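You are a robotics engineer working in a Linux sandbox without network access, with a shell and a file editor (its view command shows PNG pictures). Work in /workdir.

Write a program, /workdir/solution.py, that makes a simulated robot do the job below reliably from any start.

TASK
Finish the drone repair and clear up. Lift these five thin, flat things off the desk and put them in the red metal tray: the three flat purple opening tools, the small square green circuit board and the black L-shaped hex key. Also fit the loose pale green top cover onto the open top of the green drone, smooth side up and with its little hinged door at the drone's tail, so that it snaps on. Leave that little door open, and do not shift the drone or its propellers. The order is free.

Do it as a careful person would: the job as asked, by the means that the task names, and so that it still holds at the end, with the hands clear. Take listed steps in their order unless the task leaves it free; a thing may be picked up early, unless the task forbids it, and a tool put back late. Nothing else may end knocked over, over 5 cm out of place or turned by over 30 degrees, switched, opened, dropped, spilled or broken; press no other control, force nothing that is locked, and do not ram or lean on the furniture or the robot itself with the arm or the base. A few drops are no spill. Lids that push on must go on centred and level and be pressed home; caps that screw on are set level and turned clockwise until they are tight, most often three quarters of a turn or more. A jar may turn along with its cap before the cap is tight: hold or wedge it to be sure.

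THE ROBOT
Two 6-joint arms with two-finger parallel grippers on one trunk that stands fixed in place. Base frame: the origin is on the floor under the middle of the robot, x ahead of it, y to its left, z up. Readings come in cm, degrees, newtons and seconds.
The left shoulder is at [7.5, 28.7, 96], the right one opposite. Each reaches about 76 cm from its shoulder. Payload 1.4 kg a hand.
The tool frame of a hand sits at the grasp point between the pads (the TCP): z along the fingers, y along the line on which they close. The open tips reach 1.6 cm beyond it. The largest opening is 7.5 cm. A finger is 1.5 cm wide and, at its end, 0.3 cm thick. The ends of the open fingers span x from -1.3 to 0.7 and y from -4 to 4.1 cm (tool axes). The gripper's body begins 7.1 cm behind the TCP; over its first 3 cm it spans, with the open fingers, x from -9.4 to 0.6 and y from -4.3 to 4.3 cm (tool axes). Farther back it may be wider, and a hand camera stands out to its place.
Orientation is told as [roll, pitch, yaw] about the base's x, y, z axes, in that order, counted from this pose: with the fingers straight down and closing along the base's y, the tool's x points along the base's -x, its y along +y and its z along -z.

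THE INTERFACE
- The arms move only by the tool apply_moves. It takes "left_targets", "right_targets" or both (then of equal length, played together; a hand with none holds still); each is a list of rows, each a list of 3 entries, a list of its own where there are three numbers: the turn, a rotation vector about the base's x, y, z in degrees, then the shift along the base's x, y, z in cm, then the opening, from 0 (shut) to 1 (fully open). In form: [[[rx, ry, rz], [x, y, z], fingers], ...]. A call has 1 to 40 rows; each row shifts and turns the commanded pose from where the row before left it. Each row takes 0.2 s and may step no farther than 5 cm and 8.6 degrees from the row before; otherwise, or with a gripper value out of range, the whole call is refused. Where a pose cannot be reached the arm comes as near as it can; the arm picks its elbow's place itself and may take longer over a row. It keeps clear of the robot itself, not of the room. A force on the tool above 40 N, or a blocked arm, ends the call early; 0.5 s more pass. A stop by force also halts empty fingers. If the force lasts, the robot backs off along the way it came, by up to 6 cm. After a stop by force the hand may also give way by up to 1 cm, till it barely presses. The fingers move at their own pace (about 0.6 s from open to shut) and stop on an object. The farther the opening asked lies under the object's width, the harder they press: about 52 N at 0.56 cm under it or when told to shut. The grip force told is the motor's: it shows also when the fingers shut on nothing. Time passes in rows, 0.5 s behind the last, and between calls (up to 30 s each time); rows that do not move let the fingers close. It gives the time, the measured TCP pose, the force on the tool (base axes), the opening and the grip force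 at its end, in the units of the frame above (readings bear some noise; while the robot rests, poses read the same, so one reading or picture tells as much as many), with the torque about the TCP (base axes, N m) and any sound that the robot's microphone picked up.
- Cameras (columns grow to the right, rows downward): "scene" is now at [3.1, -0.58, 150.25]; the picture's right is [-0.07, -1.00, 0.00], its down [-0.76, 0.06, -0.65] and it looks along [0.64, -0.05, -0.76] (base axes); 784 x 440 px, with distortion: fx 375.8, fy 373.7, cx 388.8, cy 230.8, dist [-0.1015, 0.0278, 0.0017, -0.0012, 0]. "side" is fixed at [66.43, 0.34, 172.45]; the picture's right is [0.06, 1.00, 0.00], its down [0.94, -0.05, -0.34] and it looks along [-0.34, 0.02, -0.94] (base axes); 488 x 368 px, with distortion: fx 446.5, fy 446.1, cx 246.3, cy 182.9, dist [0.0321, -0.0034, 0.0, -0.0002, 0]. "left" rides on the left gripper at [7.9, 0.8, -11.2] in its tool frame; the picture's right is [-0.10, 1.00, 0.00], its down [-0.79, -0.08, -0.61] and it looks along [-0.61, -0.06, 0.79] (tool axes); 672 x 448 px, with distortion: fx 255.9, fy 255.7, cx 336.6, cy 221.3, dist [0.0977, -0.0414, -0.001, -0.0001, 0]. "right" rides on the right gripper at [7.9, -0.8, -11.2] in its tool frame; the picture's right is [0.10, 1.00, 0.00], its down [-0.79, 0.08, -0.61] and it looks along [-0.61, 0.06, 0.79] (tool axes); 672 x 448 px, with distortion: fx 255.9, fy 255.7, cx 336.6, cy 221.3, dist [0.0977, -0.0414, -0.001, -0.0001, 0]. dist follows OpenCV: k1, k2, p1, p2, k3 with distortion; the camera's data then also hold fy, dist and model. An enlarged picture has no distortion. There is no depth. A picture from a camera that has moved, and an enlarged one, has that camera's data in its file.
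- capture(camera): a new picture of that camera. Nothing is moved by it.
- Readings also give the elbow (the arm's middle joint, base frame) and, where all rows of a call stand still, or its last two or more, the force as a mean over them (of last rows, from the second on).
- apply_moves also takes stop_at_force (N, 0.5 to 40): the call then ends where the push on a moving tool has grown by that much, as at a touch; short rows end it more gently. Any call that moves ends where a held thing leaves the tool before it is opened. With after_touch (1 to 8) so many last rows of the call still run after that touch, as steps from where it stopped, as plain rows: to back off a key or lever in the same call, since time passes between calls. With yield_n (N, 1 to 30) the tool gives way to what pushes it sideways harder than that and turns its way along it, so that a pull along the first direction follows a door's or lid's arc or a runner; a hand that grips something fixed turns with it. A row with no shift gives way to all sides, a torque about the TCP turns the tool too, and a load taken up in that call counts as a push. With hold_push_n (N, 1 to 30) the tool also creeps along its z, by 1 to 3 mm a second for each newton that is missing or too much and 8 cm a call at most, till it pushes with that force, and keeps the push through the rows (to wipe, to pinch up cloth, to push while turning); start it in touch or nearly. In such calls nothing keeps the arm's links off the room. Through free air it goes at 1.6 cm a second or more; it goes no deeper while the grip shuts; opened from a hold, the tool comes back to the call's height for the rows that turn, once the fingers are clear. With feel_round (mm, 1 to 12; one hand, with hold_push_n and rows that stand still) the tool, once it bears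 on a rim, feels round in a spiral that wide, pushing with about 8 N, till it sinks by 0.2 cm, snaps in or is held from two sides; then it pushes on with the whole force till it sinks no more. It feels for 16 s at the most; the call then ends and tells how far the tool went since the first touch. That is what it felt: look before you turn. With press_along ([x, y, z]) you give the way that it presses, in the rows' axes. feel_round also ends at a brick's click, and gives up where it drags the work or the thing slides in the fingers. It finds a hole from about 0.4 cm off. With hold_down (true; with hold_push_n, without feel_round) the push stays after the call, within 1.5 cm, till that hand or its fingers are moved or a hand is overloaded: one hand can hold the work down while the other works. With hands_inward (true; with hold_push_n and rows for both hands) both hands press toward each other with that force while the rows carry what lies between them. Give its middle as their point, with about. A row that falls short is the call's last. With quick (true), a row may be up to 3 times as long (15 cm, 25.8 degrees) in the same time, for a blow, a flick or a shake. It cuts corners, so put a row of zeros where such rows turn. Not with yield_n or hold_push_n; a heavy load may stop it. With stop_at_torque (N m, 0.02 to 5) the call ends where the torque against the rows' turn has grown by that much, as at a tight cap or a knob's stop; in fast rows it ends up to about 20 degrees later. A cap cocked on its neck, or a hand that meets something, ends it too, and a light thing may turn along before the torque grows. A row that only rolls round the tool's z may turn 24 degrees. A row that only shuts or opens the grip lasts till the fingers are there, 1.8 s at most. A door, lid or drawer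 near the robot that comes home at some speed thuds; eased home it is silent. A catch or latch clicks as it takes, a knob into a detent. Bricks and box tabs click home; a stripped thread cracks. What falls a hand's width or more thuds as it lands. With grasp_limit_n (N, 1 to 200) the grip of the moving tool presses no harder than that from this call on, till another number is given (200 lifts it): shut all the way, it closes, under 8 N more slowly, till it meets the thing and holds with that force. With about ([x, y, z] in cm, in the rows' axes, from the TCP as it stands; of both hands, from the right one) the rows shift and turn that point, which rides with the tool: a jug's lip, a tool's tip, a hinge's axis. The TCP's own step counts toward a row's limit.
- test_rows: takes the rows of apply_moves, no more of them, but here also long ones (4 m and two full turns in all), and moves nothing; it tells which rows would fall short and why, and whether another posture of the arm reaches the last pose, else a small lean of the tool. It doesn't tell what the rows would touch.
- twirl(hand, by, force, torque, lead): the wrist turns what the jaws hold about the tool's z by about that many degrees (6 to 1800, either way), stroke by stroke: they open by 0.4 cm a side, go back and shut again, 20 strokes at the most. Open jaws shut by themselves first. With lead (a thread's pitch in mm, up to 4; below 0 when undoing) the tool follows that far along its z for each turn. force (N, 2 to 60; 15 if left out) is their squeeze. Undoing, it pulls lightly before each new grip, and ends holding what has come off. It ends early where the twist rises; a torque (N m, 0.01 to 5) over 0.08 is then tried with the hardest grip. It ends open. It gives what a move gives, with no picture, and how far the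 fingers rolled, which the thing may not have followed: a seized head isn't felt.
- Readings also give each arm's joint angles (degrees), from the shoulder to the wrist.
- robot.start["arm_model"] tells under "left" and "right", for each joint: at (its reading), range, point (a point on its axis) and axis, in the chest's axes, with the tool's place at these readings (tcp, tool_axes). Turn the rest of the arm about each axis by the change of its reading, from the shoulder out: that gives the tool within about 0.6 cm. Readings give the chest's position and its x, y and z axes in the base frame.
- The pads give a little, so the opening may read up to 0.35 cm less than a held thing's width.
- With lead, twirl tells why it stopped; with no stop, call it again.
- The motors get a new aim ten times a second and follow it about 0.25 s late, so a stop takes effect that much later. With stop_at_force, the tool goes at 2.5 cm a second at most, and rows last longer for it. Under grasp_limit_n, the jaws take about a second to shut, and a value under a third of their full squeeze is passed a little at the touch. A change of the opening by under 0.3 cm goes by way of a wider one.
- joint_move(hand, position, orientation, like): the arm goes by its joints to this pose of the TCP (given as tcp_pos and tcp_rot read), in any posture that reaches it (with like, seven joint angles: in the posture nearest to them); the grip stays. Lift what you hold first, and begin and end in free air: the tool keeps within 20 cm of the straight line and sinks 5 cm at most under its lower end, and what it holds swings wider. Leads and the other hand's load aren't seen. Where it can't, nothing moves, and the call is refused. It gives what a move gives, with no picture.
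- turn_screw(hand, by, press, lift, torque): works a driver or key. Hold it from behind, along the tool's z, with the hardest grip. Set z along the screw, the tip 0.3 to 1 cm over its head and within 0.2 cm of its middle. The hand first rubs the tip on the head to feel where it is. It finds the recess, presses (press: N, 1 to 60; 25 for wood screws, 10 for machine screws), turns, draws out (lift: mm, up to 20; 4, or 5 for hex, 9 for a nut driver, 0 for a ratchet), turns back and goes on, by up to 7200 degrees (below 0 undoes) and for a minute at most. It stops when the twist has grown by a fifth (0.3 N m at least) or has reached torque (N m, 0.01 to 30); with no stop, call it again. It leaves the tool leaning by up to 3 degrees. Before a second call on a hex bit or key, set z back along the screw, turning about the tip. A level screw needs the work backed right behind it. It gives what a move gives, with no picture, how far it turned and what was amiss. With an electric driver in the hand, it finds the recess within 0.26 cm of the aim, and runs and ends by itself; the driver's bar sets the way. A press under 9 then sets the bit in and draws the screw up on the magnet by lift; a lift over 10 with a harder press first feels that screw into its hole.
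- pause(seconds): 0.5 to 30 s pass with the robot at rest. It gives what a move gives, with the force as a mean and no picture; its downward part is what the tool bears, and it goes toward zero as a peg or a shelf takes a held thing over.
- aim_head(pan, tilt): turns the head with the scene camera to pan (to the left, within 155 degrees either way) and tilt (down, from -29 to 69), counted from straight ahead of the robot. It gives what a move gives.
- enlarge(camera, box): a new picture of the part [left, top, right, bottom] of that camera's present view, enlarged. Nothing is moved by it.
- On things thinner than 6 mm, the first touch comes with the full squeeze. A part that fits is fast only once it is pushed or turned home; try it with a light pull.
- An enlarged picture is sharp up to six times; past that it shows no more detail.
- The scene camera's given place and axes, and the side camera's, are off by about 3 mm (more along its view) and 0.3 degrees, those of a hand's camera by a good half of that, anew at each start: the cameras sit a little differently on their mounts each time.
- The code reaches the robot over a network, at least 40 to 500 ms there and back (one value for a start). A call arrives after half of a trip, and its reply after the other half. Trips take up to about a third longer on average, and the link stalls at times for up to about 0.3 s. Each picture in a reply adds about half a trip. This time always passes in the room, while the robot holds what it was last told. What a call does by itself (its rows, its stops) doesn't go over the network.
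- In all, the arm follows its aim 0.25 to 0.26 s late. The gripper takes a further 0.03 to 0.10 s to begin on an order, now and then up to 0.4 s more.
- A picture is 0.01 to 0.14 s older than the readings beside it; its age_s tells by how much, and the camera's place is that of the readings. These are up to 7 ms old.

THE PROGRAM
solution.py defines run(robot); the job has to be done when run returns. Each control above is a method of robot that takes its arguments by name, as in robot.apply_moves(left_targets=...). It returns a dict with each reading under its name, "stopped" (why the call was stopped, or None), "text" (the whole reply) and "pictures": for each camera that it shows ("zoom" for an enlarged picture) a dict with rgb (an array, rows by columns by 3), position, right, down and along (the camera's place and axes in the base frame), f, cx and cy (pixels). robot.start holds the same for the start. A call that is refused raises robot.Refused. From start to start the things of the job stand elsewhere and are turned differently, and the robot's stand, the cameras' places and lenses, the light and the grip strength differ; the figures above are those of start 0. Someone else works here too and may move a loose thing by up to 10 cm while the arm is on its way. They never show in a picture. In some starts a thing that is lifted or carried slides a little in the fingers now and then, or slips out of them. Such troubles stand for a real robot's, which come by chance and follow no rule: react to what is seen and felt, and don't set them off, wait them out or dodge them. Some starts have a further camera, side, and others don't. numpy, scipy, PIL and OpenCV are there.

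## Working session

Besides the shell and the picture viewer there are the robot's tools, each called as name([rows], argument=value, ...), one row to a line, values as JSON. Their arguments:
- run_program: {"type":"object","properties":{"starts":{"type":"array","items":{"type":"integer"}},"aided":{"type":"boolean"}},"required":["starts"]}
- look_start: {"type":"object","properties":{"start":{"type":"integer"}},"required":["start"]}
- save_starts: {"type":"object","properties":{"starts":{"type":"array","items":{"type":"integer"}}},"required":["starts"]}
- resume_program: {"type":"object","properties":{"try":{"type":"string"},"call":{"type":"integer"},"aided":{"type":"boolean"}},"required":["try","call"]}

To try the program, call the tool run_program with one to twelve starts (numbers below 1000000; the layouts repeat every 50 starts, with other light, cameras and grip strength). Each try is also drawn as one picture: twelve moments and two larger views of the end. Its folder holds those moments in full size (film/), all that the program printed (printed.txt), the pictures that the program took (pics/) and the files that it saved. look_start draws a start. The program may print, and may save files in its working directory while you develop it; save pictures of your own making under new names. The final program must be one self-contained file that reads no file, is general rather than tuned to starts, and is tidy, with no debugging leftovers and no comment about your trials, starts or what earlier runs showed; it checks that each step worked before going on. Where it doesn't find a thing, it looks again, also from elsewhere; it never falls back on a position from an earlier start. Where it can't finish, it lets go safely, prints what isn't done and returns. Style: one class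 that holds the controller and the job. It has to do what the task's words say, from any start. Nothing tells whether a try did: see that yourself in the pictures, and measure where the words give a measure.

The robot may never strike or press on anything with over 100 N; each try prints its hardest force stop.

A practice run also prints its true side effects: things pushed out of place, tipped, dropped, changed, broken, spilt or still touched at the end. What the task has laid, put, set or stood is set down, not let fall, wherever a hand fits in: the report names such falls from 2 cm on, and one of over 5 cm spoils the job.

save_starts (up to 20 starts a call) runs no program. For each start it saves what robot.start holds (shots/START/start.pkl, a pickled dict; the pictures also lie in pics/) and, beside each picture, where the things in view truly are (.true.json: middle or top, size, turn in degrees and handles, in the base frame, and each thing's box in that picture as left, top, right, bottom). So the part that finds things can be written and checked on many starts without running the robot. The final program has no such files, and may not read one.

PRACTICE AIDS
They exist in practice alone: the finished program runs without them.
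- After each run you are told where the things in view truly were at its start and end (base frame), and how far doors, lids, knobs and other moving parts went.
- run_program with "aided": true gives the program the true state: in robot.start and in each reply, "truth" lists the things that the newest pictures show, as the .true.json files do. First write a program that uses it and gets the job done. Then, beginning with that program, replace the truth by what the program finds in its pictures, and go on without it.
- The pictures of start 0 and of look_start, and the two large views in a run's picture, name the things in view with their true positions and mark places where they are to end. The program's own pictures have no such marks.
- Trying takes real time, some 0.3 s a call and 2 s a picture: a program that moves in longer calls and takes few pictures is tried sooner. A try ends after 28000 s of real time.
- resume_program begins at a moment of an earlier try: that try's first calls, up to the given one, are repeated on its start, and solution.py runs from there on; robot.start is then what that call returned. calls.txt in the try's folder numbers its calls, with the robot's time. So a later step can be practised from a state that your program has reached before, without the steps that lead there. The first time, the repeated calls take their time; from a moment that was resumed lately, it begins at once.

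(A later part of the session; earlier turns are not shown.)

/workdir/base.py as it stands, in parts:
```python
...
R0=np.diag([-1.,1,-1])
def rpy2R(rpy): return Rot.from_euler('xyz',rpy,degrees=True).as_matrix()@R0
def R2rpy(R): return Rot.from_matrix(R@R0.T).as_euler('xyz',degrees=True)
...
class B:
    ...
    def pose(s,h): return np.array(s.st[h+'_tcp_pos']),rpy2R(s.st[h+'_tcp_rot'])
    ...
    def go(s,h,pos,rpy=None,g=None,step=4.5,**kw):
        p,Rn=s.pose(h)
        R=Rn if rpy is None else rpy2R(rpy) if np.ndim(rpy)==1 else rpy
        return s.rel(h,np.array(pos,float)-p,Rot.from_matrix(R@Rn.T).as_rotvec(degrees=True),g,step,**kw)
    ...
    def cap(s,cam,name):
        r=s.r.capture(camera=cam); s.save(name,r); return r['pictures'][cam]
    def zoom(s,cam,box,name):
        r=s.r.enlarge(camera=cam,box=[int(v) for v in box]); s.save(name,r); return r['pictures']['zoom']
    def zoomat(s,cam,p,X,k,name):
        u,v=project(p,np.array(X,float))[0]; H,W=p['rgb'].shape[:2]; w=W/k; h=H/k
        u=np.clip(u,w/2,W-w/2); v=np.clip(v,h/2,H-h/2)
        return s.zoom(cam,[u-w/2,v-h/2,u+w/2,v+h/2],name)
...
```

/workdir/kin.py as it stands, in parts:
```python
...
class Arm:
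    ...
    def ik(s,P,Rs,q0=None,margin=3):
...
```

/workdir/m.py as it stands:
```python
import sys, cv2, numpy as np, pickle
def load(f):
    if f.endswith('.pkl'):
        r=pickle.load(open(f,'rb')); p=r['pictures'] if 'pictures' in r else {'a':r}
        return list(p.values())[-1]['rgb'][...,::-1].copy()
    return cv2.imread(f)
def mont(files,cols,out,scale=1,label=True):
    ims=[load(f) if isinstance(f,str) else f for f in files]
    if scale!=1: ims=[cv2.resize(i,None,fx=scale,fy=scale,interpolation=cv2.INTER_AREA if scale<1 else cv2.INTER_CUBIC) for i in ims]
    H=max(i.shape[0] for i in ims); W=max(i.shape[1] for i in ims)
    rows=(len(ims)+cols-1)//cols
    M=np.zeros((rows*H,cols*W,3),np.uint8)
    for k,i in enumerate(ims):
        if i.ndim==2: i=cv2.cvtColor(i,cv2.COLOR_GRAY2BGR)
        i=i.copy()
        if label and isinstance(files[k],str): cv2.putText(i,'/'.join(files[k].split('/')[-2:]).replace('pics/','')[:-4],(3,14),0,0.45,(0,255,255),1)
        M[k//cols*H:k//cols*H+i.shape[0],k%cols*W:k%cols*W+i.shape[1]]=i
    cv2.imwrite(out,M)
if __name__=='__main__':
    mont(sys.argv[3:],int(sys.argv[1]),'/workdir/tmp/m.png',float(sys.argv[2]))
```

View /workdir/tmp/m.png

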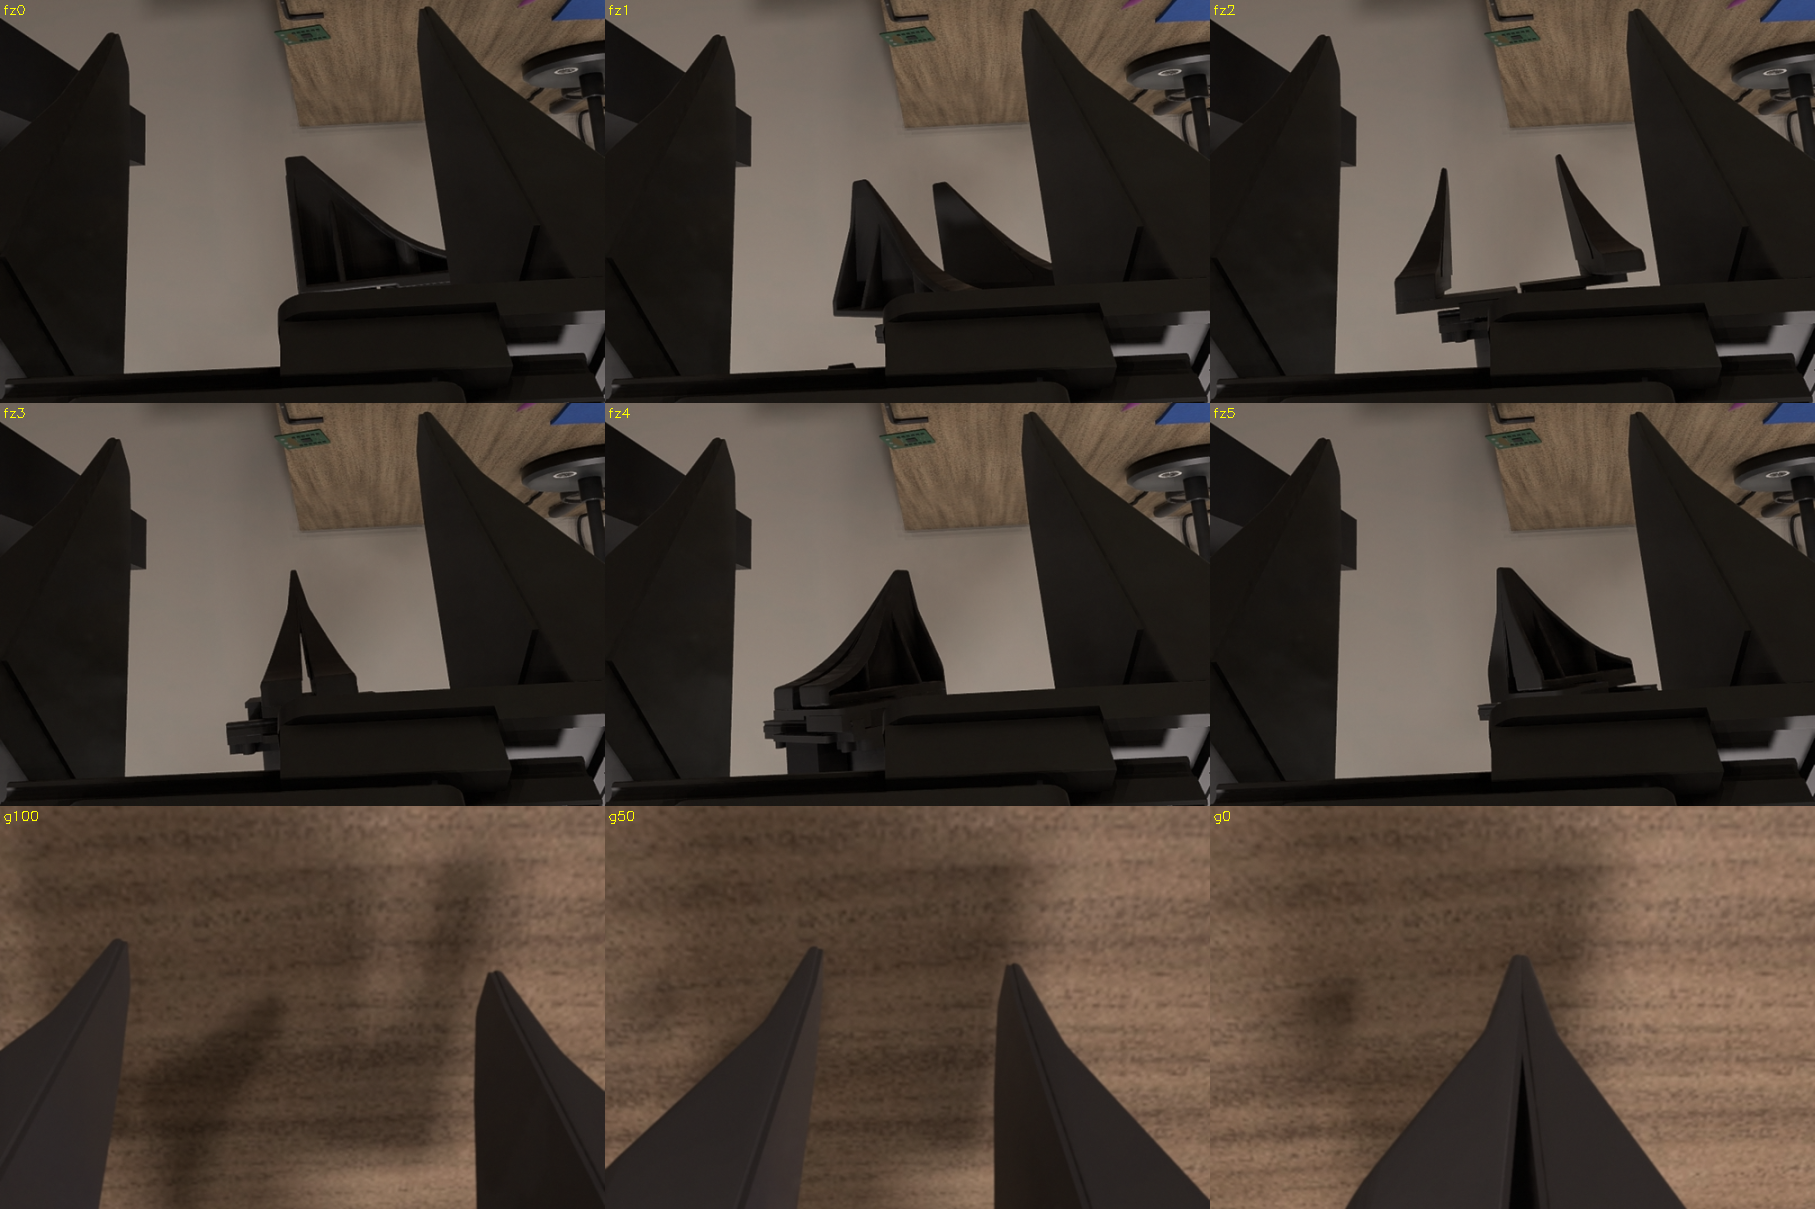

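```bash
cd /workdir; cat > vis.py <<'E'
import numpy as np, cv2, pickle, glob, time
from scipy.spatial.transform import Rotation as Rot
from scipy.optimize import least_squares
from base import R0,rpy2R,R2rpy
DESK=75.0
class View:
    def __init__(s,p):
        s.rgb=p['rgb']; s.t=np.array(p['position'],float)
        s.R=Rot.from_matrix(np.array([p['right'],p['down'],p['along']]).T).as_matrix()
        s.K=np.array([[p['f'],0,p['cx']],[0,p.get('fy',p['f']),p['cy']],[0,0,1.]])
        s.d=np.array(p.get('dist',np.zeros(5)),float)
    def project(s,X):
        c=(np.asarray(X,float)-s.t)@s.R
        z=np.maximum(c[...,2],1e-3); x=c[...,0]/z; y=c[...,1]/z; d=s.d
        r2=np.minimum(x*x+y*y,2.6); k=1+d[0]*r2+d[1]*r2*r2
        x,y=x*k+2*d[2]*x*y+d[3]*(r2+2*x*x), y*k+d[2]*(r2+2*y*y)+2*d[3]*x*y
        return np.stack([s.K[0,0]*x+s.K[0,2],s.K[1,1]*y+s.K[1,2]],-1)
    def rays(s,uv):
        n=cv2.undistortPoints(np.asarray(uv,float).reshape(-1,1,2),s.K,s.d).reshape(-1,2)
        return np.c_[n,np.ones(len(n))]@s.R.T
    def hit(s,uv,z):
        r=s.rays(uv); return s.t+r*((z-s.t[2])/r[:,2])[:,None]
    def ortho(s,lo,shape,res,z=DESK,img=None):
        gx,gy=np.meshgrid(lo[0]+res*np.arange(shape[0]),lo[1]+res*np.arange(shape[1]),indexing='ij')
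        uv=s.project(np.stack([gx,gy,np.full_like(gx,z)],-1)).astype(np.float32)
        H,W=s.rgb.shape[:2]
        edge=np.minimum(np.minimum(uv[...,0],W-1-uv[...,0]),np.minimum(uv[...,1],H-1-uv[...,1]))
        return cv2.remap(s.rgb if img is None else img,uv[...,0],uv[...,1],cv2.INTER_CUBIC),edge
def ld(f):
    r=pickle.load(open(f,'rb')); v=View(list(r['pictures'].values())[-1]); v.state=r.get('state'); v.truth=r.get('truth'); return v
LO=np.array([24.,-56.]); RES=0.05; SH=(1000,2200)
def mosaic(views,z=DESK):
    acc=np.zeros(SH+(3,),np.float32); w=np.zeros(SH,np.float32)
    for v in views:
        im,e=v.ortho(LO,SH,RES,z); k=np.clip(e,0,40)**2
        acc+=im*k[...,None]; w+=k
    return (acc/np.maximum(w,1e-6)[...,None]).astype(np.uint8)
def grain(rgb):
    g=np.log(cv2.cvtColor(rgb,cv2.COLOR_RGB2GRAY).astype(np.float32)+8)
    return np.clip(cv2.GaussianBlur(g,(0,0),1.0)-cv2.GaussianBlur(g,(0,0),4),-0.1,0.1)
def match(v,G,search,half=24,step=32):
    c=v.hit([[v.rgb.shape[1]/2,v.rgb.shape[0]/3]],DESK)[0]
    i0=np.clip(((c[:2]-16-LO)/RES).astype(int),0,None); sh=(640,640)
    im,e=v.ortho(LO+i0*RES,sh,RES); g=grain(im); X=[];U=[];S=[]
    for i in range(half,sh[0]-half,step):
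        for j in range(half,sh[1]-half,step):
            if e[i-half:i+half,j-half:j+half].min()<2: continue
            a,b=i0[0]+i-half-search,i0[1]+j-half-search
            win=G[max(a,0):a+2*(half+search),max(b,0):b+2*(half+search)]
            if min(win.shape)<2*half+4: continue
            r=cv2.matchTemplate(win,g[i-half:i+half,j-half:j+half],cv2.TM_CCOEFF_NORMED)
            _,m,_,(y,x)=cv2.minMaxLoc(r)
            if m<0.3 or not(0<x<r.shape[0]-1 and 0<y<r.shape[1]-1): continue
            dx=0.5*(r[x-1,y]-r[x+1,y])/(r[x-1,y]-2*m+r[x+1,y]-1e-9); dy=0.5*(r[x,y-1]-r[x,y+1])/(r[x,y-1]-2*m+r[x,y+1]-1e-9)
            X.append(LO+RES*np.array([max(a,0)+x+dx+half-.5,max(b,0)+y+dy+half-.5])); U.append(LO+RES*(i0+[i-.5,j-.5])); S.append(m)
    X=np.c_[X,np.full(len(X),DESK)]; U=np.c_[U,np.full(len(U),DESK)]
    return X,v.project(U),np.array(S)
def locate(v,G,verbose=False,plan=((60,0.15),(8,0.06),(4,0.04))):
    for search,tol in plan:
        X,uv,S=match(v,G,search)
        n=cv2.undistortPoints(uv.reshape(-1,1,2),v.K,v.d).reshape(-1,2)
        H,inl=cv2.findHomography(n,X[:,:2],cv2.RANSAC,tol,maxIters=5000); inl=inl.ravel()>0
        R,t=v.R.copy(),v.t.copy()
        def res(p):
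            v.R=Rot.from_rotvec(p[:3]).as_matrix()@R; v.t=t+p[3:]
            return (v.hit(uv[inl],DESK)-X[inl])[:,:2].ravel()
        sol=least_squares(res,np.zeros(6),loss='soft_l1',f_scale=0.02); r=res(sol.x)
        if verbose: print('  n',len(X),'inl',inl.sum(),'S %.2f'%np.median(S[inl]),'rms %.3f'%r.std(),np.degrees(sol.x[:3]).round(2),sol.x[3:].round(2))
    v.X=X[inl]; v.uv=uv[inl]
    return inl.sum(),r.std()
E
python3 - <<'E'
from vis import *
d='runs/004_start0/'
M=mosaic([ld(f) for f in glob.glob(d+'map_*.pkl')]); cv2.imwrite('tmp/m.png',cv2.resize(M[::-1,::-1,::-1],None,fx=0.8,fy=0.8,interpolation=cv2.INTER_AREA))
G=grain(M)
for k in range(9):
  for nm in('r','rz'):
    v=ld(d+f'{nm}{k}.pkl'); R,t=v.R.copy(),v.t.copy(); t0=time.time()
    n,rms=locate(v,G,k==0)
    p=np.array(v.state['right_tcp_pos']); dR=v.R@R.T
    print(nm,k,n,'%.3f'%rms,p,v.state['right_tcp_rot'],'dR',Rot.from_matrix(dR).as_rotvec(degrees=True).round(2),'dTCP',(dR@(p-t)+v.t-p).round(2),'%.1fs'%(time.time()-t0))
E
```

```text
  n 245 inl 232 S 0.66 rms 0.022 [ 0.63  3.83 -3.  ] [1.2  0.47 0.36]
  n 245 inl 229 S 0.75 rms 0.016 [-0.    0.02 -0.  ] [ 0.01 -0.   -0.  ]
  n 243 inl 227 S 0.75 rms 0.015 [-0. -0. -0.] [-0.  0. -0.]
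r 0 227 0.015 [ 45.31 -28.1   90.3 ] [0.2, -0.9, 0.1] dR [ 0.63  3.84 -3.  ] dTCP [ 0.48  0.2  -0.15] 1.2s
  n 201 inl 200 S 0.73 rms 0.015 [ 0.65  3.8  -3.02] [1.17 0.44 0.33]
  n 198 inl 197 S 0.94 rms 0.011 [-0.04  0.03 -0.01] [ 0.02  0.02 -0.  ]
  n 198 inl 197 S 0.94 rms 0.011 [ 0.  0. -0.] [ 0. -0.  0.]
rz 0 197 0.011 [ 45.31 -28.1   90.3 ] [0.2, -0.9, 0.1] dR [ 0.62  3.83 -3.03] dTCP [ 0.46  0.17 -0.18] 0.9s
r 1 194 0.013 [ 45.09 -28.08  84.21] [0.2, -0.3, 0.0] dR [ 0.53  3.95 -3.07] dTCP [ 0.53  0.19 -0.1 ] 1.1s
rz 1 136 0.010 [ 45.09 -28.08  84.21] [0.2, -0.3, 0.0] dR [ 0.52  3.89 -3.09] dTCP [ 0.51  0.17 -0.13] 0.9s
r 2 171 0.013 [ 44.93 -28.06  79.76] [-0.1, 0.5, -0.2] dR [ 0.48  3.9  -3.1 ] dTCP [ 0.6   0.17 -0.09] 1.0s
rz 2 80 0.008 [ 44.93 -28.06  79.76] [-0.1, 0.5, -0.2] dR [ 0.45  3.77 -3.14] dTCP [ 0.57  0.15 -0.11] 0.6s
r 3 129 0.011 [ 44.81 -28.05  79.22] [0.8, 0.2, 89.7] dR [-0.15  4.06 -3.22] dTCP [ 0.32 -0.07 -0.41] 0.9s
rz 3 67 0.009 [ 44.81 -28.05  79.22] [0.8, 0.2, 89.7] dR [-0.29  4.02 -3.24] dTCP [ 0.34 -0.07 -0.42] 0.5s
r 4 182 0.013 [ 45.14 -27.78  80.76] [-0.9, 0.0, 0.9] dR [ 0.47  3.83 -2.82] dTCP [ 0.61  0.36 -0.12] 0.9s
rz 4 96 0.009 [ 45.14 -27.78  80.76] [-0.9, 0.0, 0.9] dR [ 0.47  3.74 -2.84] dTCP [ 0.59  0.34 -0.14] 0.6s
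r 5 130 0.008 [ 44.87 -28.07  79.42] [-0.8, 0.1, -90.2] dR [ 1.08  4.24 -2.84] dTCP [ 0.62  0.28 -0.41] 1.0s
rz 5 66 0.007 [ 44.87 -28.07  79.42] [-0.8, 0.1, -90.2] dR [ 1.23  4.24 -2.88] dTCP [ 0.6   0.28 -0.41] 0.6s
r 6 117 0.009 [ 38.17 -20.06  82.33] [0.1, 0.2, -90.2] dR [ 0.04  4.15 -3.01] dTCP [ 0.58 -0.32 -0.46] 1.0s
rz 6 65 0.008 [ 38.17 -20.06  82.33] [0.1, 0.2, -90.2] dR [ 0.19  4.07 -3.  ] dTCP [ 0.54 -0.33 -0.48] 0.7s
r 7 134 0.012 [ 38.08 -20.2   82.19] [0.6, -0.4, -0.5] dR [-0.49  3.78 -3.14] dTCP [ 0.65 -0.24 -0.12] 1.1s
rz 7 84 0.009 [ 38.08 -20.2   82.19] [0.6, -0.4, -0.5] dR [-0.56  3.8  -3.18] dTCP [ 0.64 -0.25 -0.15] 0.7s
r 8 121 0.013 [ 56.01 -17.62  82.22] [0.4, -20.5, 0.2] dR [ 0.62  4.4  -2.62] dTCP [ 0.46 -0.05 -0.74] 1.0s
rz 8 75 0.012 [ 56.01 -17.62  82.22] [0.4, -20.5, 0.2] dR [ 0.63  4.4  -2.62] dTCP [ 0.45 -0.07 -0.77] 0.7s
```

View /workdir/tmp/m.png

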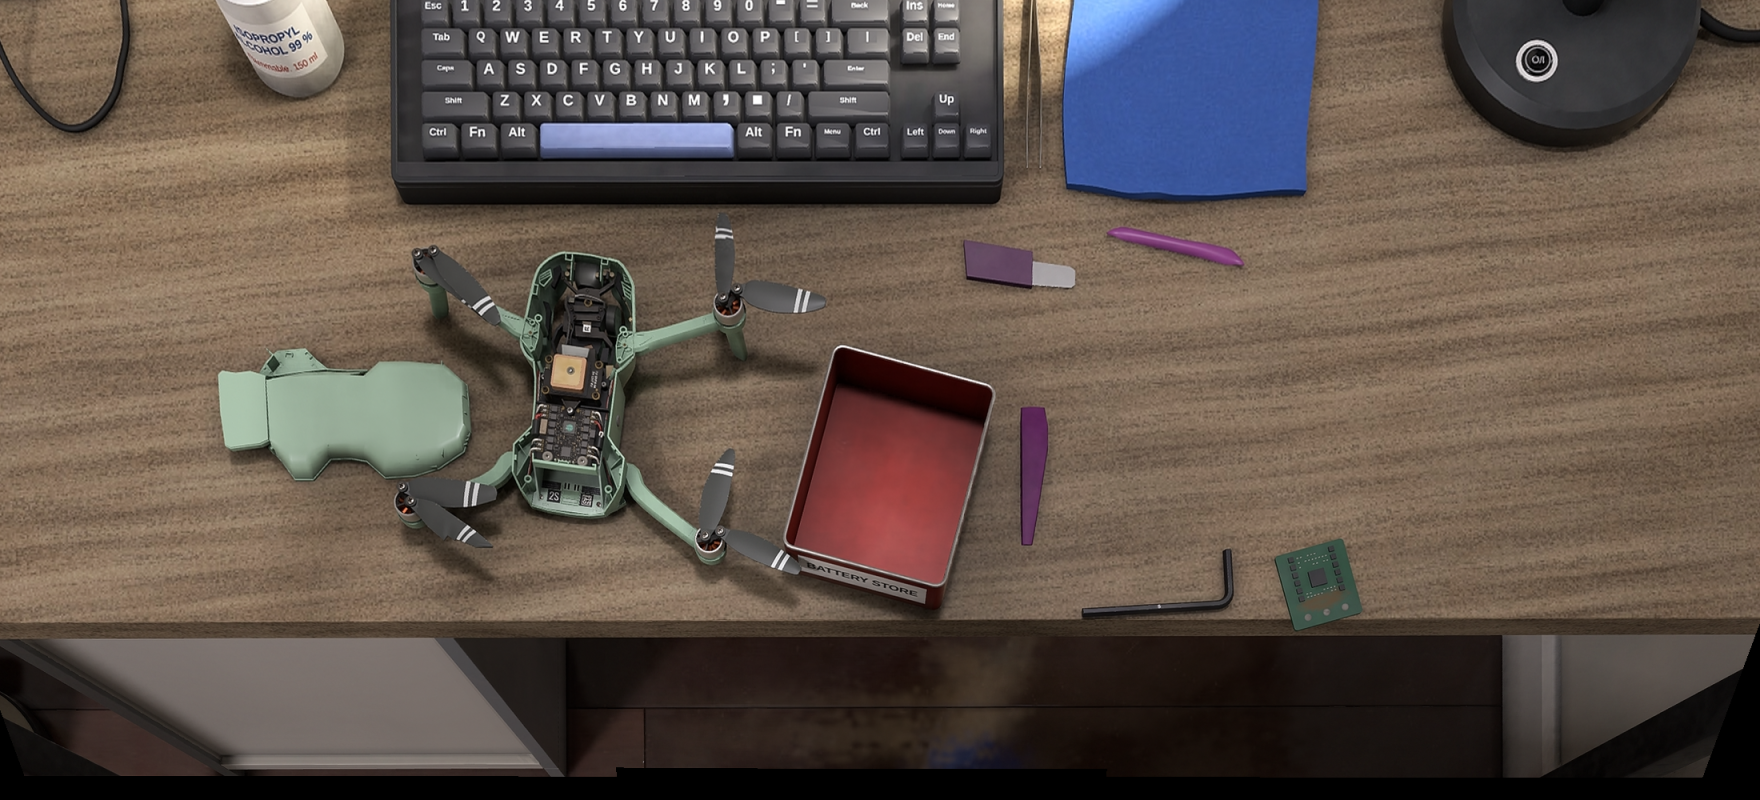

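```bash
cd /workdir; cat > base2.py <<'E'
class B2(B):
    def __init__(s,robot):
        B.__init__(s,robot); s.arm={h:Arm(robot.start,h) for h in('left','right')}
        s.dR={h:np.eye(3) for h in s.arm}; s.dp={h:np.zeros(3) for h in s.arm}; s.truth={}
    def note(s,r):
        for t in r.get('truth',[]):
            if 'centre' in t or t['name'] not in s.truth: s.truth[t['name']]=t
    def save(s,name,res):
        s.note(res); B.save(s,name,res)
    def survey(s):
        s.note(s.r.start)
        s.go('left',[22,45,100],[0,0,0]); s.go('right',[22,-45,100],[0,0,0])
        s.st=s.r.aim_head(pan=0,tilt=58)
        p=s.scene=s.cap('scene','scene')
        vs=[View(s.zoomat('scene',p,[x,y,75],4.5,f'map_{x}_{y}')) for x in (37,57) for y in (-36,-12,12,36)]
        s.M=mosaic(vs); s.G=grain(s.M); np.save('M.npy',s.M)
    def true(s,h):
        p,R=s.pose(h); return p+s.dp[h],s.dR[h]@R
    def look(s,h,name):
        pic=s.cap(h,name); v=View(pic); R,t=v.R.copy(),v.t.copy(); p,_=s.pose(h)
        v.R=s.dR[h]@R; v.t=p+s.dp[h]+s.dR[h]@(t-p)
        try:
            n,rms=locate(v,s.G,plan=((60,0.15),(6,0.05)))
        except Exception as e: n,rms=0,9
        if n>15:
            s.dR[h]=v.R@R.T; s.dp[h]=s.dR[h]@(p-t)+v.t-p
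        p,Rt=s.true(h)
        print('  look',name,n,'%.3f'%rms,'true',p.round(2),R2rpy(Rt).round(1))
        pickle.dump((v.R,v.t,n,p,Rt),open(name+'.pose','wb'))
        s.last=pic
        return v
    def zoomtrue(s,h,v,X,k,name):
        u,w=v.project(np.array(X,float)); W,H=672,448; a=W/k; b=H/k
        u=np.clip(u,a/2,W-a/2); w=np.clip(w,b/2,H-b/2)
        z=View(s.zoom(h,[u-a/2,w-b/2,u+a/2,w+b/2],name)); z.R,z.t=v.R,v.t
        pickle.dump((v.R,v.t),open(name+'.pose','wb')); return z
    def gotrue(s,h,pos,rpy=None,**kw):
        R=s.true(h)[1] if rpy is None else rpy2R(rpy) if np.ndim(rpy)==1 else rpy
        return s.go(h,np.array(pos,float)-s.dp[h],s.dR[h].T@R,**kw)
    def ok(s,h,pos,R):
        q,e=s.arm[h].ik(np.array(pos)-s.dp[h],s.dR[h].T@R); return e[0]<0.1
E
cat > mk.sh <<'E'
(cat base.py; cat kin.py; grep -v '^from base' vis.py; cat base2.py; cat $1) > solution.py
E
cat > x3.py <<'E'
def run(robot):
    b=B2(robot); b.survey()
    D=np.array(b.truth['camera drone']['centre'])
    b.zoomat('scene',b.scene,D+[0,17,-1],6,'hc0')
    C=np.array(b.truth['drone top cover']['centre']); print(b.truth['drone top cover'],b.truth.get('battery door'))
    b.zoomat('scene',b.scene,C,6,'hcover'); b.zoomat('scene',b.scene,D+[0,0,1],6,'hdrone')
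    h='left'; k=0
    b.gotrue(h,[40,32,92],[0,0,0]); b.look(h,'l_first')
    for nm,T,hz in (('c',C,80.5),('d',D+[0,0,1],85)):
      for yaw,pitch in [(-90,0),(-90,25),(-90,-25),(-45,0),(0,-35),(0,-15),(0,15),(0,30),(45,0),(90,-25),(90,0),(90,25)]:
        R=rpy2R([0,pitch,yaw]); al=R@np.array([-0.61,0,0.79]); dirn=R@np.array([-0.35,0,0.94]); cam=R@np.array([7.9,0,-11.2])
        for dist in np.arange(14,40,1.):
            P=T-dirn*dist-cam
            if P[2]>hz+max(0,pitch)*0.1 and P[2]+cam[2]>85: break
        if not b.ok(h,P,R): print('skip',nm,yaw,pitch); continue
        p,_=b.true(h); b.gotrue(h,[p[0],p[1],max(p[2],88)])
        b.gotrue(h,[P[0],P[1],max(88,P[2])],R); b.gotrue(h,P,R)
        v=b.look(h,f'{nm}_{yaw}_{pitch}'); b.zoomtrue(h,v,T,dist/7.0,f'{nm}z_{yaw}_{pitch}')
    pickle.dump(b.truth,open('truth.pkl','wb'))
E
sh mk.sh x3.py
```

```text
(no output)
```

run_program(starts=[16], aided=true)

```text
start 16: the program ran to its end; ended at 113 s after 112 calls; force stops 0; side effects: none; picture: runs/005_start16/film.png
truly, at the start (base frame, cm): hex key middle [34.0, -18.0, 75.2], turned 90.0 degrees; red battery tray top [41.5, -2.8, 75.2], turned 90.0 degrees; wide opening wedge middle [42.4, -16.8, 75.2], turned 178.0 degrees; pry tool middle [48.6, -14.0, 75.2], turned -28.0 degrees; steel case opener middle [49.7, -22.6, 75.2], turned -49.0 degrees; spare motor board middle [40.5, -35.2, 75.1], turned -78.0 degrees; camera drone middle [40.3, 12.0, 77.0], turned -152.0 degrees; front right second propeller blade middle [32.5, 2.0, 80.1], turned to -0.0 degrees (shut 0.0, open 360.0); front right motor middle [34.9, 4.0, 79.5], turned to 0.0 degrees (shut 0.0, open 360.0); front right first propeller blade middle [36.6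, 2.0, 80.1], turned to -0.0 degrees (shut 0.0, open 360.0); rear right first propeller blade middle [29.6, 12.4, 78.0], turned to 0.0 degrees (shut 0.0, open 360.0); rear right second propeller blade middle [25.3, 13.4, 78.0], turned to -0.0 degrees (shut 0.0, open 360.0); front right drone arm middle [35.9, 5.1, 78.1], turned to 0.0 degrees (shut 0.0, open 100.0); rear right motor middle [28.4, 14.8, 77.4], turned to 0.0 degrees (shut 0.0, open 360.0); rear right drone arm middle [30.8, 14.8, 76.5], turned to 0.0 degrees (shut 0.0, open 100.0); drone camera middle [43.8, 6.6, 77.1], turned to 0.0 degrees (shut 0.0, open -85.0)
truly, at the end (base frame, cm): hex key middle [34.0, -18.0, 75.2], turned 90.0 degrees; red battery tray top [41.5, -2.8, 75.2], turned 90.0 degrees; wide opening wedge middle [42.4, -16.8, 75.2], turned 178.0 degrees; pry tool middle [48.6, -14.0, 75.2], turned -28.0 degrees; steel case opener middle [49.7, -22.6, 75.2], turned -49.0 degrees; spare motor board middle [40.5, -35.2, 75.1], turned -78.0 degrees; camera drone middle [40.3, 12.0, 77.0], turned -152.0 degrees; front left second propeller blade middle [47.2, 12.6, 80.2], turned to 0.0 degrees (shut 0.0, open 360.0); front left first propeller blade middle [48.1, 13.0, 80.0], turned to 0.0 degrees (shut 0.0, open 360.0); drone power button middle [37.5, 12.2, 76.7], slid to -0.0 (shut 0.0, open 0.1); rear left first propeller blade middle [42.1, 22.1, 78.0], turned to 0.0 degrees (shut 0.0, open 360.0); chipped propeller blade middle [41.0, 23.7, 78.1], turned to -0.0 degrees (shut 0.0, open 360.0); screw of the front left second propeller blade middle [50.0, 12.1, 80.3], turned -156.0 degrees; rear left drone arm middle [42.9, 21.9, 76.5], turned to 0.0 degrees (shut 0.0, open 100.0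); front left drone arm middle [48.8, 12.5, 78.1], turned to 0.0 degrees (shut 0.0, open 100.0); front left motor middle [50.3, 12.7, 79.5], turned to -0.0 degrees (shut 0.0, open 360.0)
truly, parts that move: front right second propeller blade turns from 0 (shut) to 360 (open) degrees: -0 at the start, -0 to -0 on the way, -0 at the end; front right motor turns from 0 (shut) to 360 (open) degrees: 0 at the start, 0 to 0 on the way, 0 at the end; front right first propeller blade turns from 0 (shut) to 360 (open) degrees: -0 at the start, -0 to -0 on the way, -0 at the end; rear right first propeller blade turns from 0 (shut) to 360 (open) degrees: 0 at the start, 0 to 0 on the way, 0 at the end; rear right second propeller blade turns from 0 (shut) to 360 (open) degrees: -0 at the start, -0 to -0 on the way, -0 at the end; front right drone arm turns from 0 (shut) to 100 (open) degrees: 0 at the start, 0 to 0 on the way, 0 at the end; rear right motor turns from 0 (shut) to 360 (open) degrees: 0 at the start, 0 to 0 on the way, 0 at the end; rear right drone arm turns from 0 (shut) to 100 (open) degrees: 0 at the start, 0 to 0 on the way, 0 at the end
6.4] None []
  look d_-45_0 119 0.015 true [41.4  11.79 86.29] [  2.7  -1.6 -44.5]
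t 91.2 left [40.83, 11.26, 87.09] [0.5, -2.9, -46.4] F [-1.4, 1.6, -2.2] w 7.49 0.1 j [29.9, 37.2, 0.0, 79.7, 60.2, 89.6, -16.5] None []
t 93.2 left [35.67, 11.22, 87.94] [-2.6, -35.1, -0.9] F [5.6, -3.6, 0.6] w 7.49 0.0 j [37.1, 3.7, 0.0, 128.3, 17.0, 107.6, 30.4] None []
t 94.0 left [35.54, 11.32, 85.4] [-3.5, -35.6, -0.1] F [1.0, 0.3, 2.2] w 7.49 0.1 j [37.0, 6.1, 0.0, 132.7, 9.4, 107.5, 30.8] None []
  look d_0_-35 68 0.018 true [35.65 12.03 85.78] [ -2.1 -36.2   1.6]
t 96.1 left [35.11, 11.64, 86.59] [-2.5, -34.5, -0.6] F [1.3, 0.1, -3.8] w 7.49 0.1 j [37.0, 4.3, 0.0, 130.9, 14.5, 107.5, 30.8] None []
t 97.3 left [39.28, 11.06, 88.39] [-1.7, -15.5, -1.7] F [-6.5, 2.5, 0.2] w 7.49 0.1 j [29.2, 22.3, 0.0, 99.2, 43.9, 95.6, 26.5] None []
t 98.1 left [39.32, 11.05, 85.39] [-1.2, -14.7, -2.2] F [-1.2, -0.3, 2.0] w 7.49 0.0 j [29.1, 25.3, 0.0, 101.9, 39.0, 95.5, 26.1] None []
  look d_0_-15 79 0.014 true [39.52 11.59 85.87] [  1.2 -15.3  -0.7]
skip d 0 15
skip d 0 30
t 100.3 left [38.87, 11.41, 86.2] [-0.2, -13.0, -2.4] F [-0.1, -0.3, -3.4] w 7.49 0.1 j [29.0, 25.2, 0.0, 100.0, 43.0, 95.5, 25.9] None []
t 102.2 left [40.97, 11.99, 88.65] [-2.3, 0.4, 42.8] F [-5.0, 1.8, -1.0] w 7.49 0.1 j [20.9, 31.3, 0.0, 86.0, 60.7, 88.6, 63.7] None []
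t 103.0 left [41.04, 12.09, 85.33] [-1.4, 1.8, 43.1] F [0.9, -0.6, 2.1] w 7.49 0.1 j [20.4, 34.9, 0.0, 88.4, 56.3, 87.7, 63.5] None []
  look d_45_0 122 0.011 true [41.26 12.62 85.71] [ 0.7 -0.4 44.8]
skip d 90 -25
t 105.1 left [40.47, 12.31, 86.37] [0.4, 2.8, 43.2] F [-0.5, -1.0, -2.2] w 7.49 0.1 j [20.3, 34.7, 0.0, 86.4, 60.5, 87.7, 63.5] None []
t 106.9 left [40.46, 12.2, 88.05] [-0.4, 2.5, 88.0] F [2.4, -1.0, -0.9] w 7.49 0.1 j [20.1, 24.2, 0.0, 98.6, 56.1, 87.7, 108.2] None []
t 107.7 left [40.38, 12.28, 86.14] [-1.6, 3.2, 88.4] F [0.8, 0.1, 2.6] w 7.49 0.0 j [20.0, 24.2, 0.0, 103.3, 49.9, 87.5, 108.6] None []
  look d_90_0 89 0.012 true [40.57 12.93 86.47] [-1.5  0.3 90.2]
t 109.8 left [39.8, 12.52, 86.5] [0.1, 2.6, 88.5] F [-1.1, 0.0, -1.7] w 7.49 0.2 j [20.0, 24.2, 0.0, 102.3, 52.8, 87.5, 108.5] None []
t 111.2 left [40.49, 15.33, 88.39] [-1.2, 28.0, 88.4] F [0.8, 0.1, 1.7] w 7.49 0.0 j [4.9, 22.3, 0.0, 109.9, 44.7, 62.1, 94.3] None []
t 112.0 left [40.12, 15.62, 87.38] [-0.5, 28.1, 87.6] F [-2.7, -0.5, 2.3] w 7.49 0.1 j [4.4, 23.8, 0.0, 110.5, 44.1, 61.9, 92.5] None []
  look d_90_25 90 0.012 true [40.17 16.13 87.32] [ 1.5 25.2 89.9]
```

```bash
cd /workdir/runs/005_start16; grep -E "look|top cover" printed.txt | cut -c1-400; python3 ../../m.py 3 0.85 hcover.pkl cz_*.pkl
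```

```text
{'name': 'drone top cover', 'centre': [42.4, 30.4, 75.6], 'size': [7.8, 12.8, 1.4], 'yaw': -180.0, 'tilt': 3, 'foot_top_z': [74.5, 76.7]} {'name': 'battery door', 'centre': [42.1, 37.4, 76.5], 'moves': 'turns', 'axis': [-1.0, -0.04, -0.03], 'pivot': [40.3, 35.8, 76.2], 'now': 0.0, 'shut_open': [75.0, 0.0]}
  look l_first 182 0.013 true [40.16 32.65 92.8 ] [2.4 0.6 1.9]
  look c_-90_0 112 0.009 true [42.83 28.62 82.03] [  1.2  -0.2 -90. ]
  look c_-90_25 126 0.010 true [42.91 25.87 83.49] [  2.5  24.8 -89.4]
  look c_-90_-25 101 0.011 true [42.36 31.01 80.51] [ -3.6 -24.7 -89.1]
  look c_-45_0 146 0.010 true [43.95 29.27 82.  ] [  1.3  -1.8 -44.1]
  look c_0_-35 99 0.015 true [41.28 30.34 80.83] [ -1.8 -35.8   2. ]
  look c_0_-15 114 0.013 true [43.63 30.51 81.43] [  1.1 -15.4  -0.4]
  look c_0_15 121 0.012 true [45.93 30.41 83.09] [ 1.5 14.7 -1. ]
  look c_45_0 160 0.009 true [43.43 31.63 82.11] [-0.5 -0.4 45.9]
  look c_90_-25 142 0.012 true [42.65 30.16 81.8 ] [ -2.5 -24.7  90.9]
  look c_90_0 115 0.009 true [42.5  31.93 81.29] [ 1.2 -0.  89.7]
  look c_90_25 128 0.011 true [42.49 34.59 83.05] [ 1.6 25.6 90. ]
  look d_-90_0 151 0.011 true [41.66 29.1  87.45] [ 11.9  21.7 136.9]
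  look d_-90_-25 153 0.012 true [41.38 29.01 87.63] [ 12.4  21.3 137.1]
  look d_-45_0 119 0.015 true [41.4  11.79 86.29] [  2.7  -1.6 -44.5]
  look d_0_-35 68 0.018 true [35.65 12.03 85.78] [ -2.1 -36.2   1.6]
  look d_0_-15 79 0.014 true [39.52 11.59 85.87] [  1.2 -15.3  -0.7]
  look d_45_0 122 0.011 true [41.26 12.62 85.71] [ 0.7 -0.4 44.8]
  look d_90_0 89 0.012 true [40.57 12.93 86.47] [-1.5  0.3 90.2]
  look d_90_25 90 0.012 true [40.17 16.13 87.32] [ 1.5 25.2 89.9]
```

View /workdir/tmp/m.png

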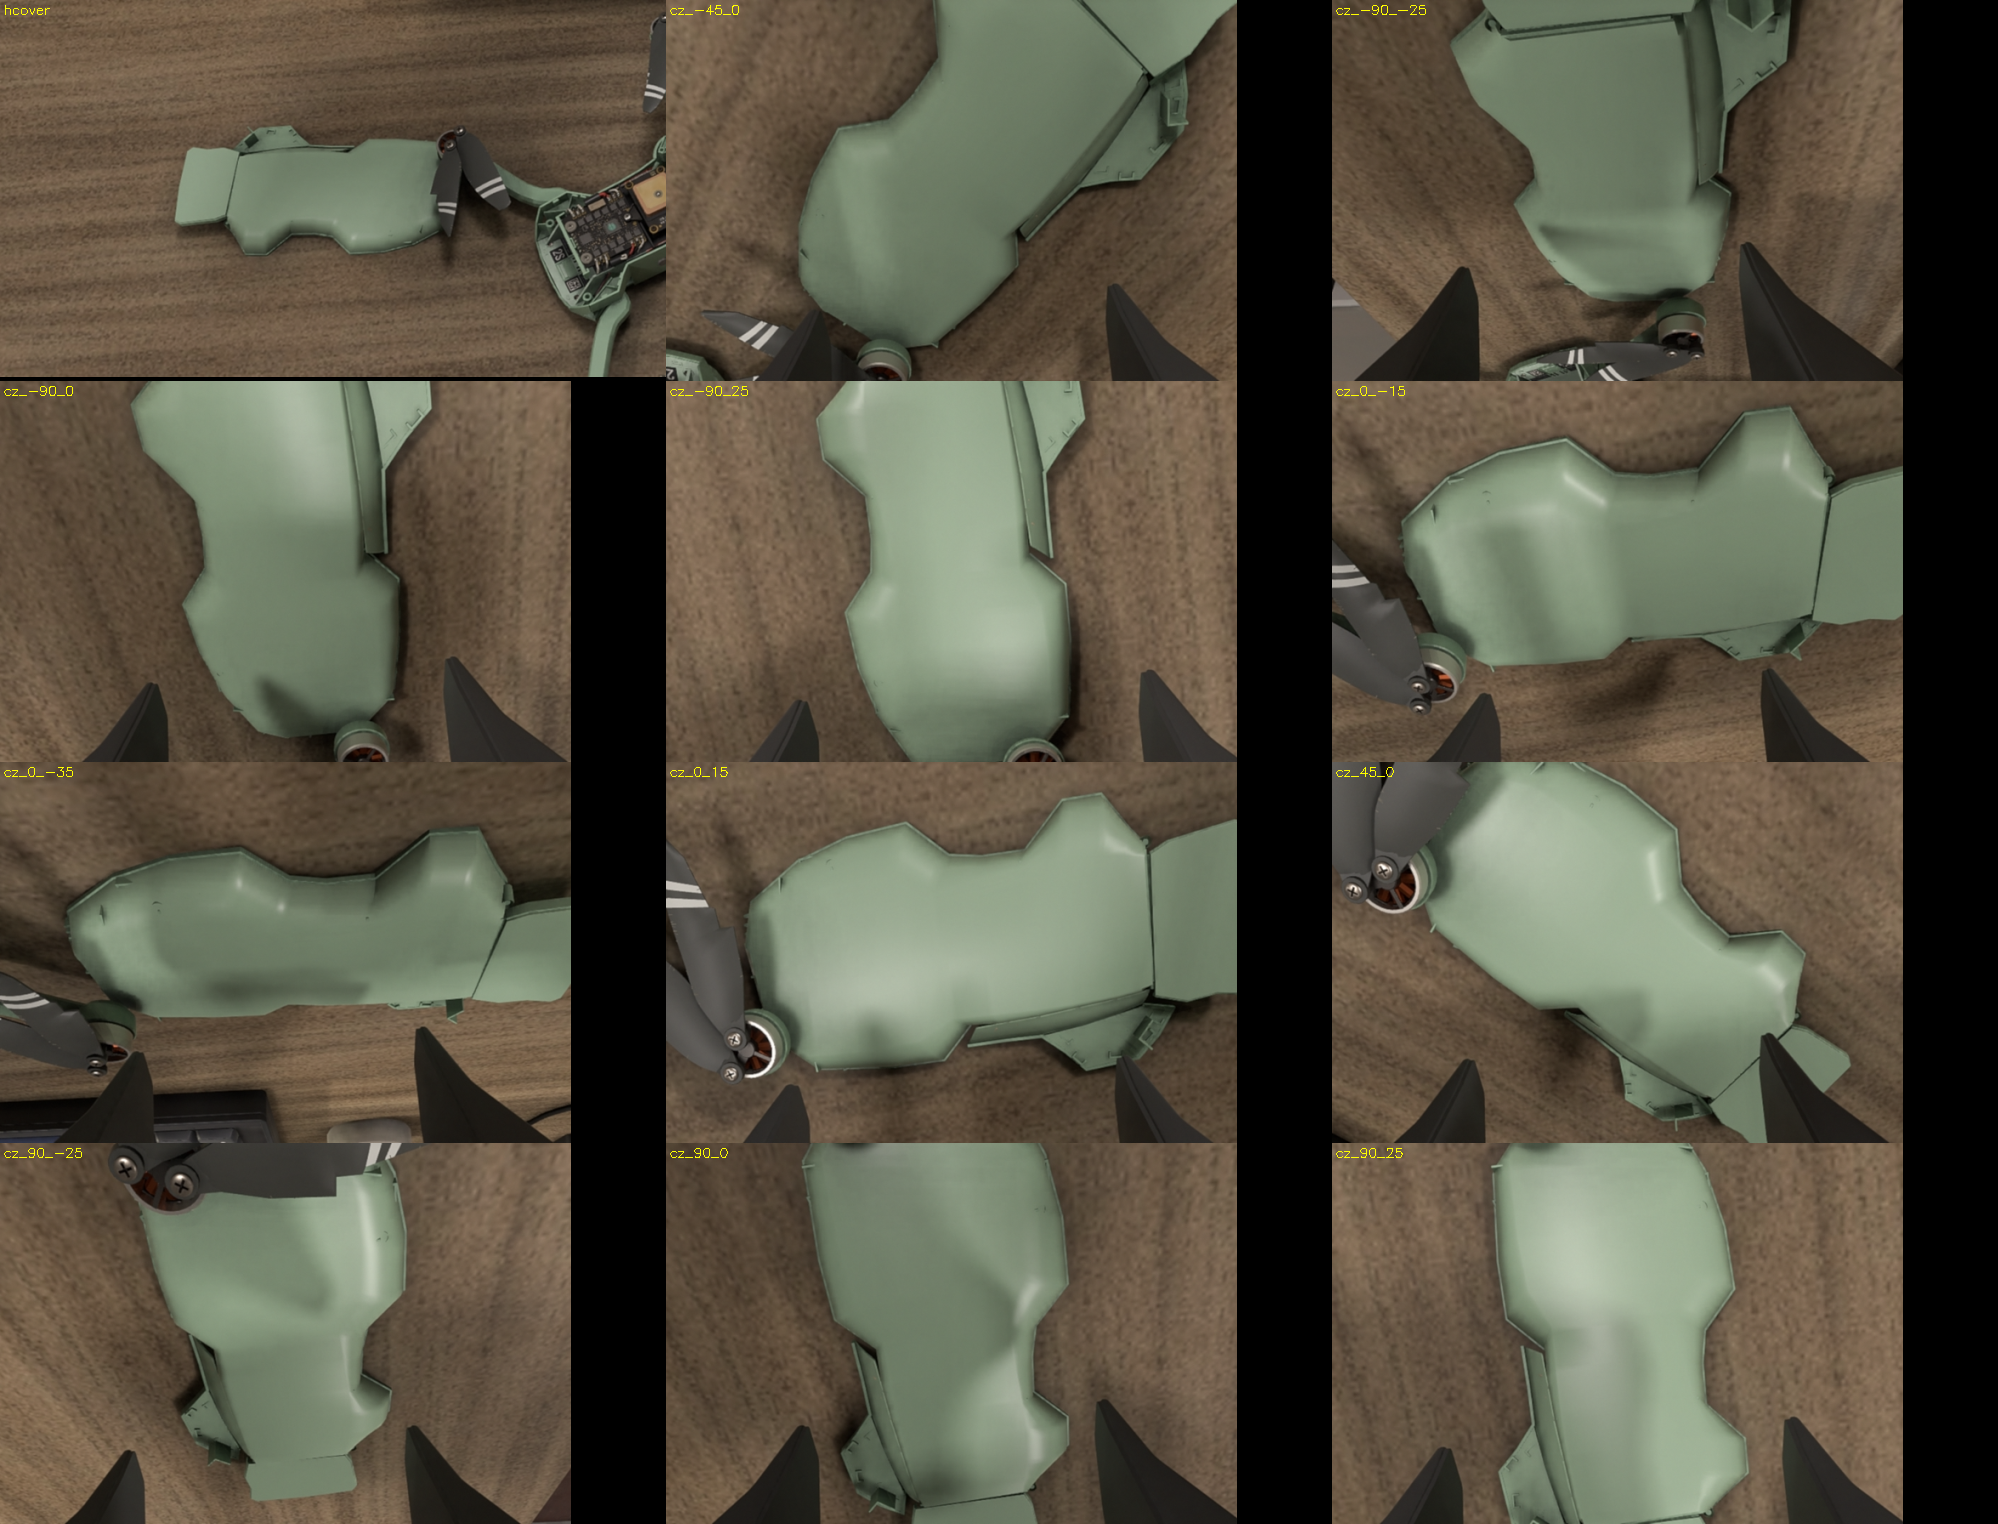

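```bash
cd /workdir/runs/005_start16; python3 ../../m.py 3 0.85 hdrone.pkl dz_-45_0.pkl dz_0_*.pkl dz_45_0.pkl dz_90*.pkl
```

```text
(no output)
```

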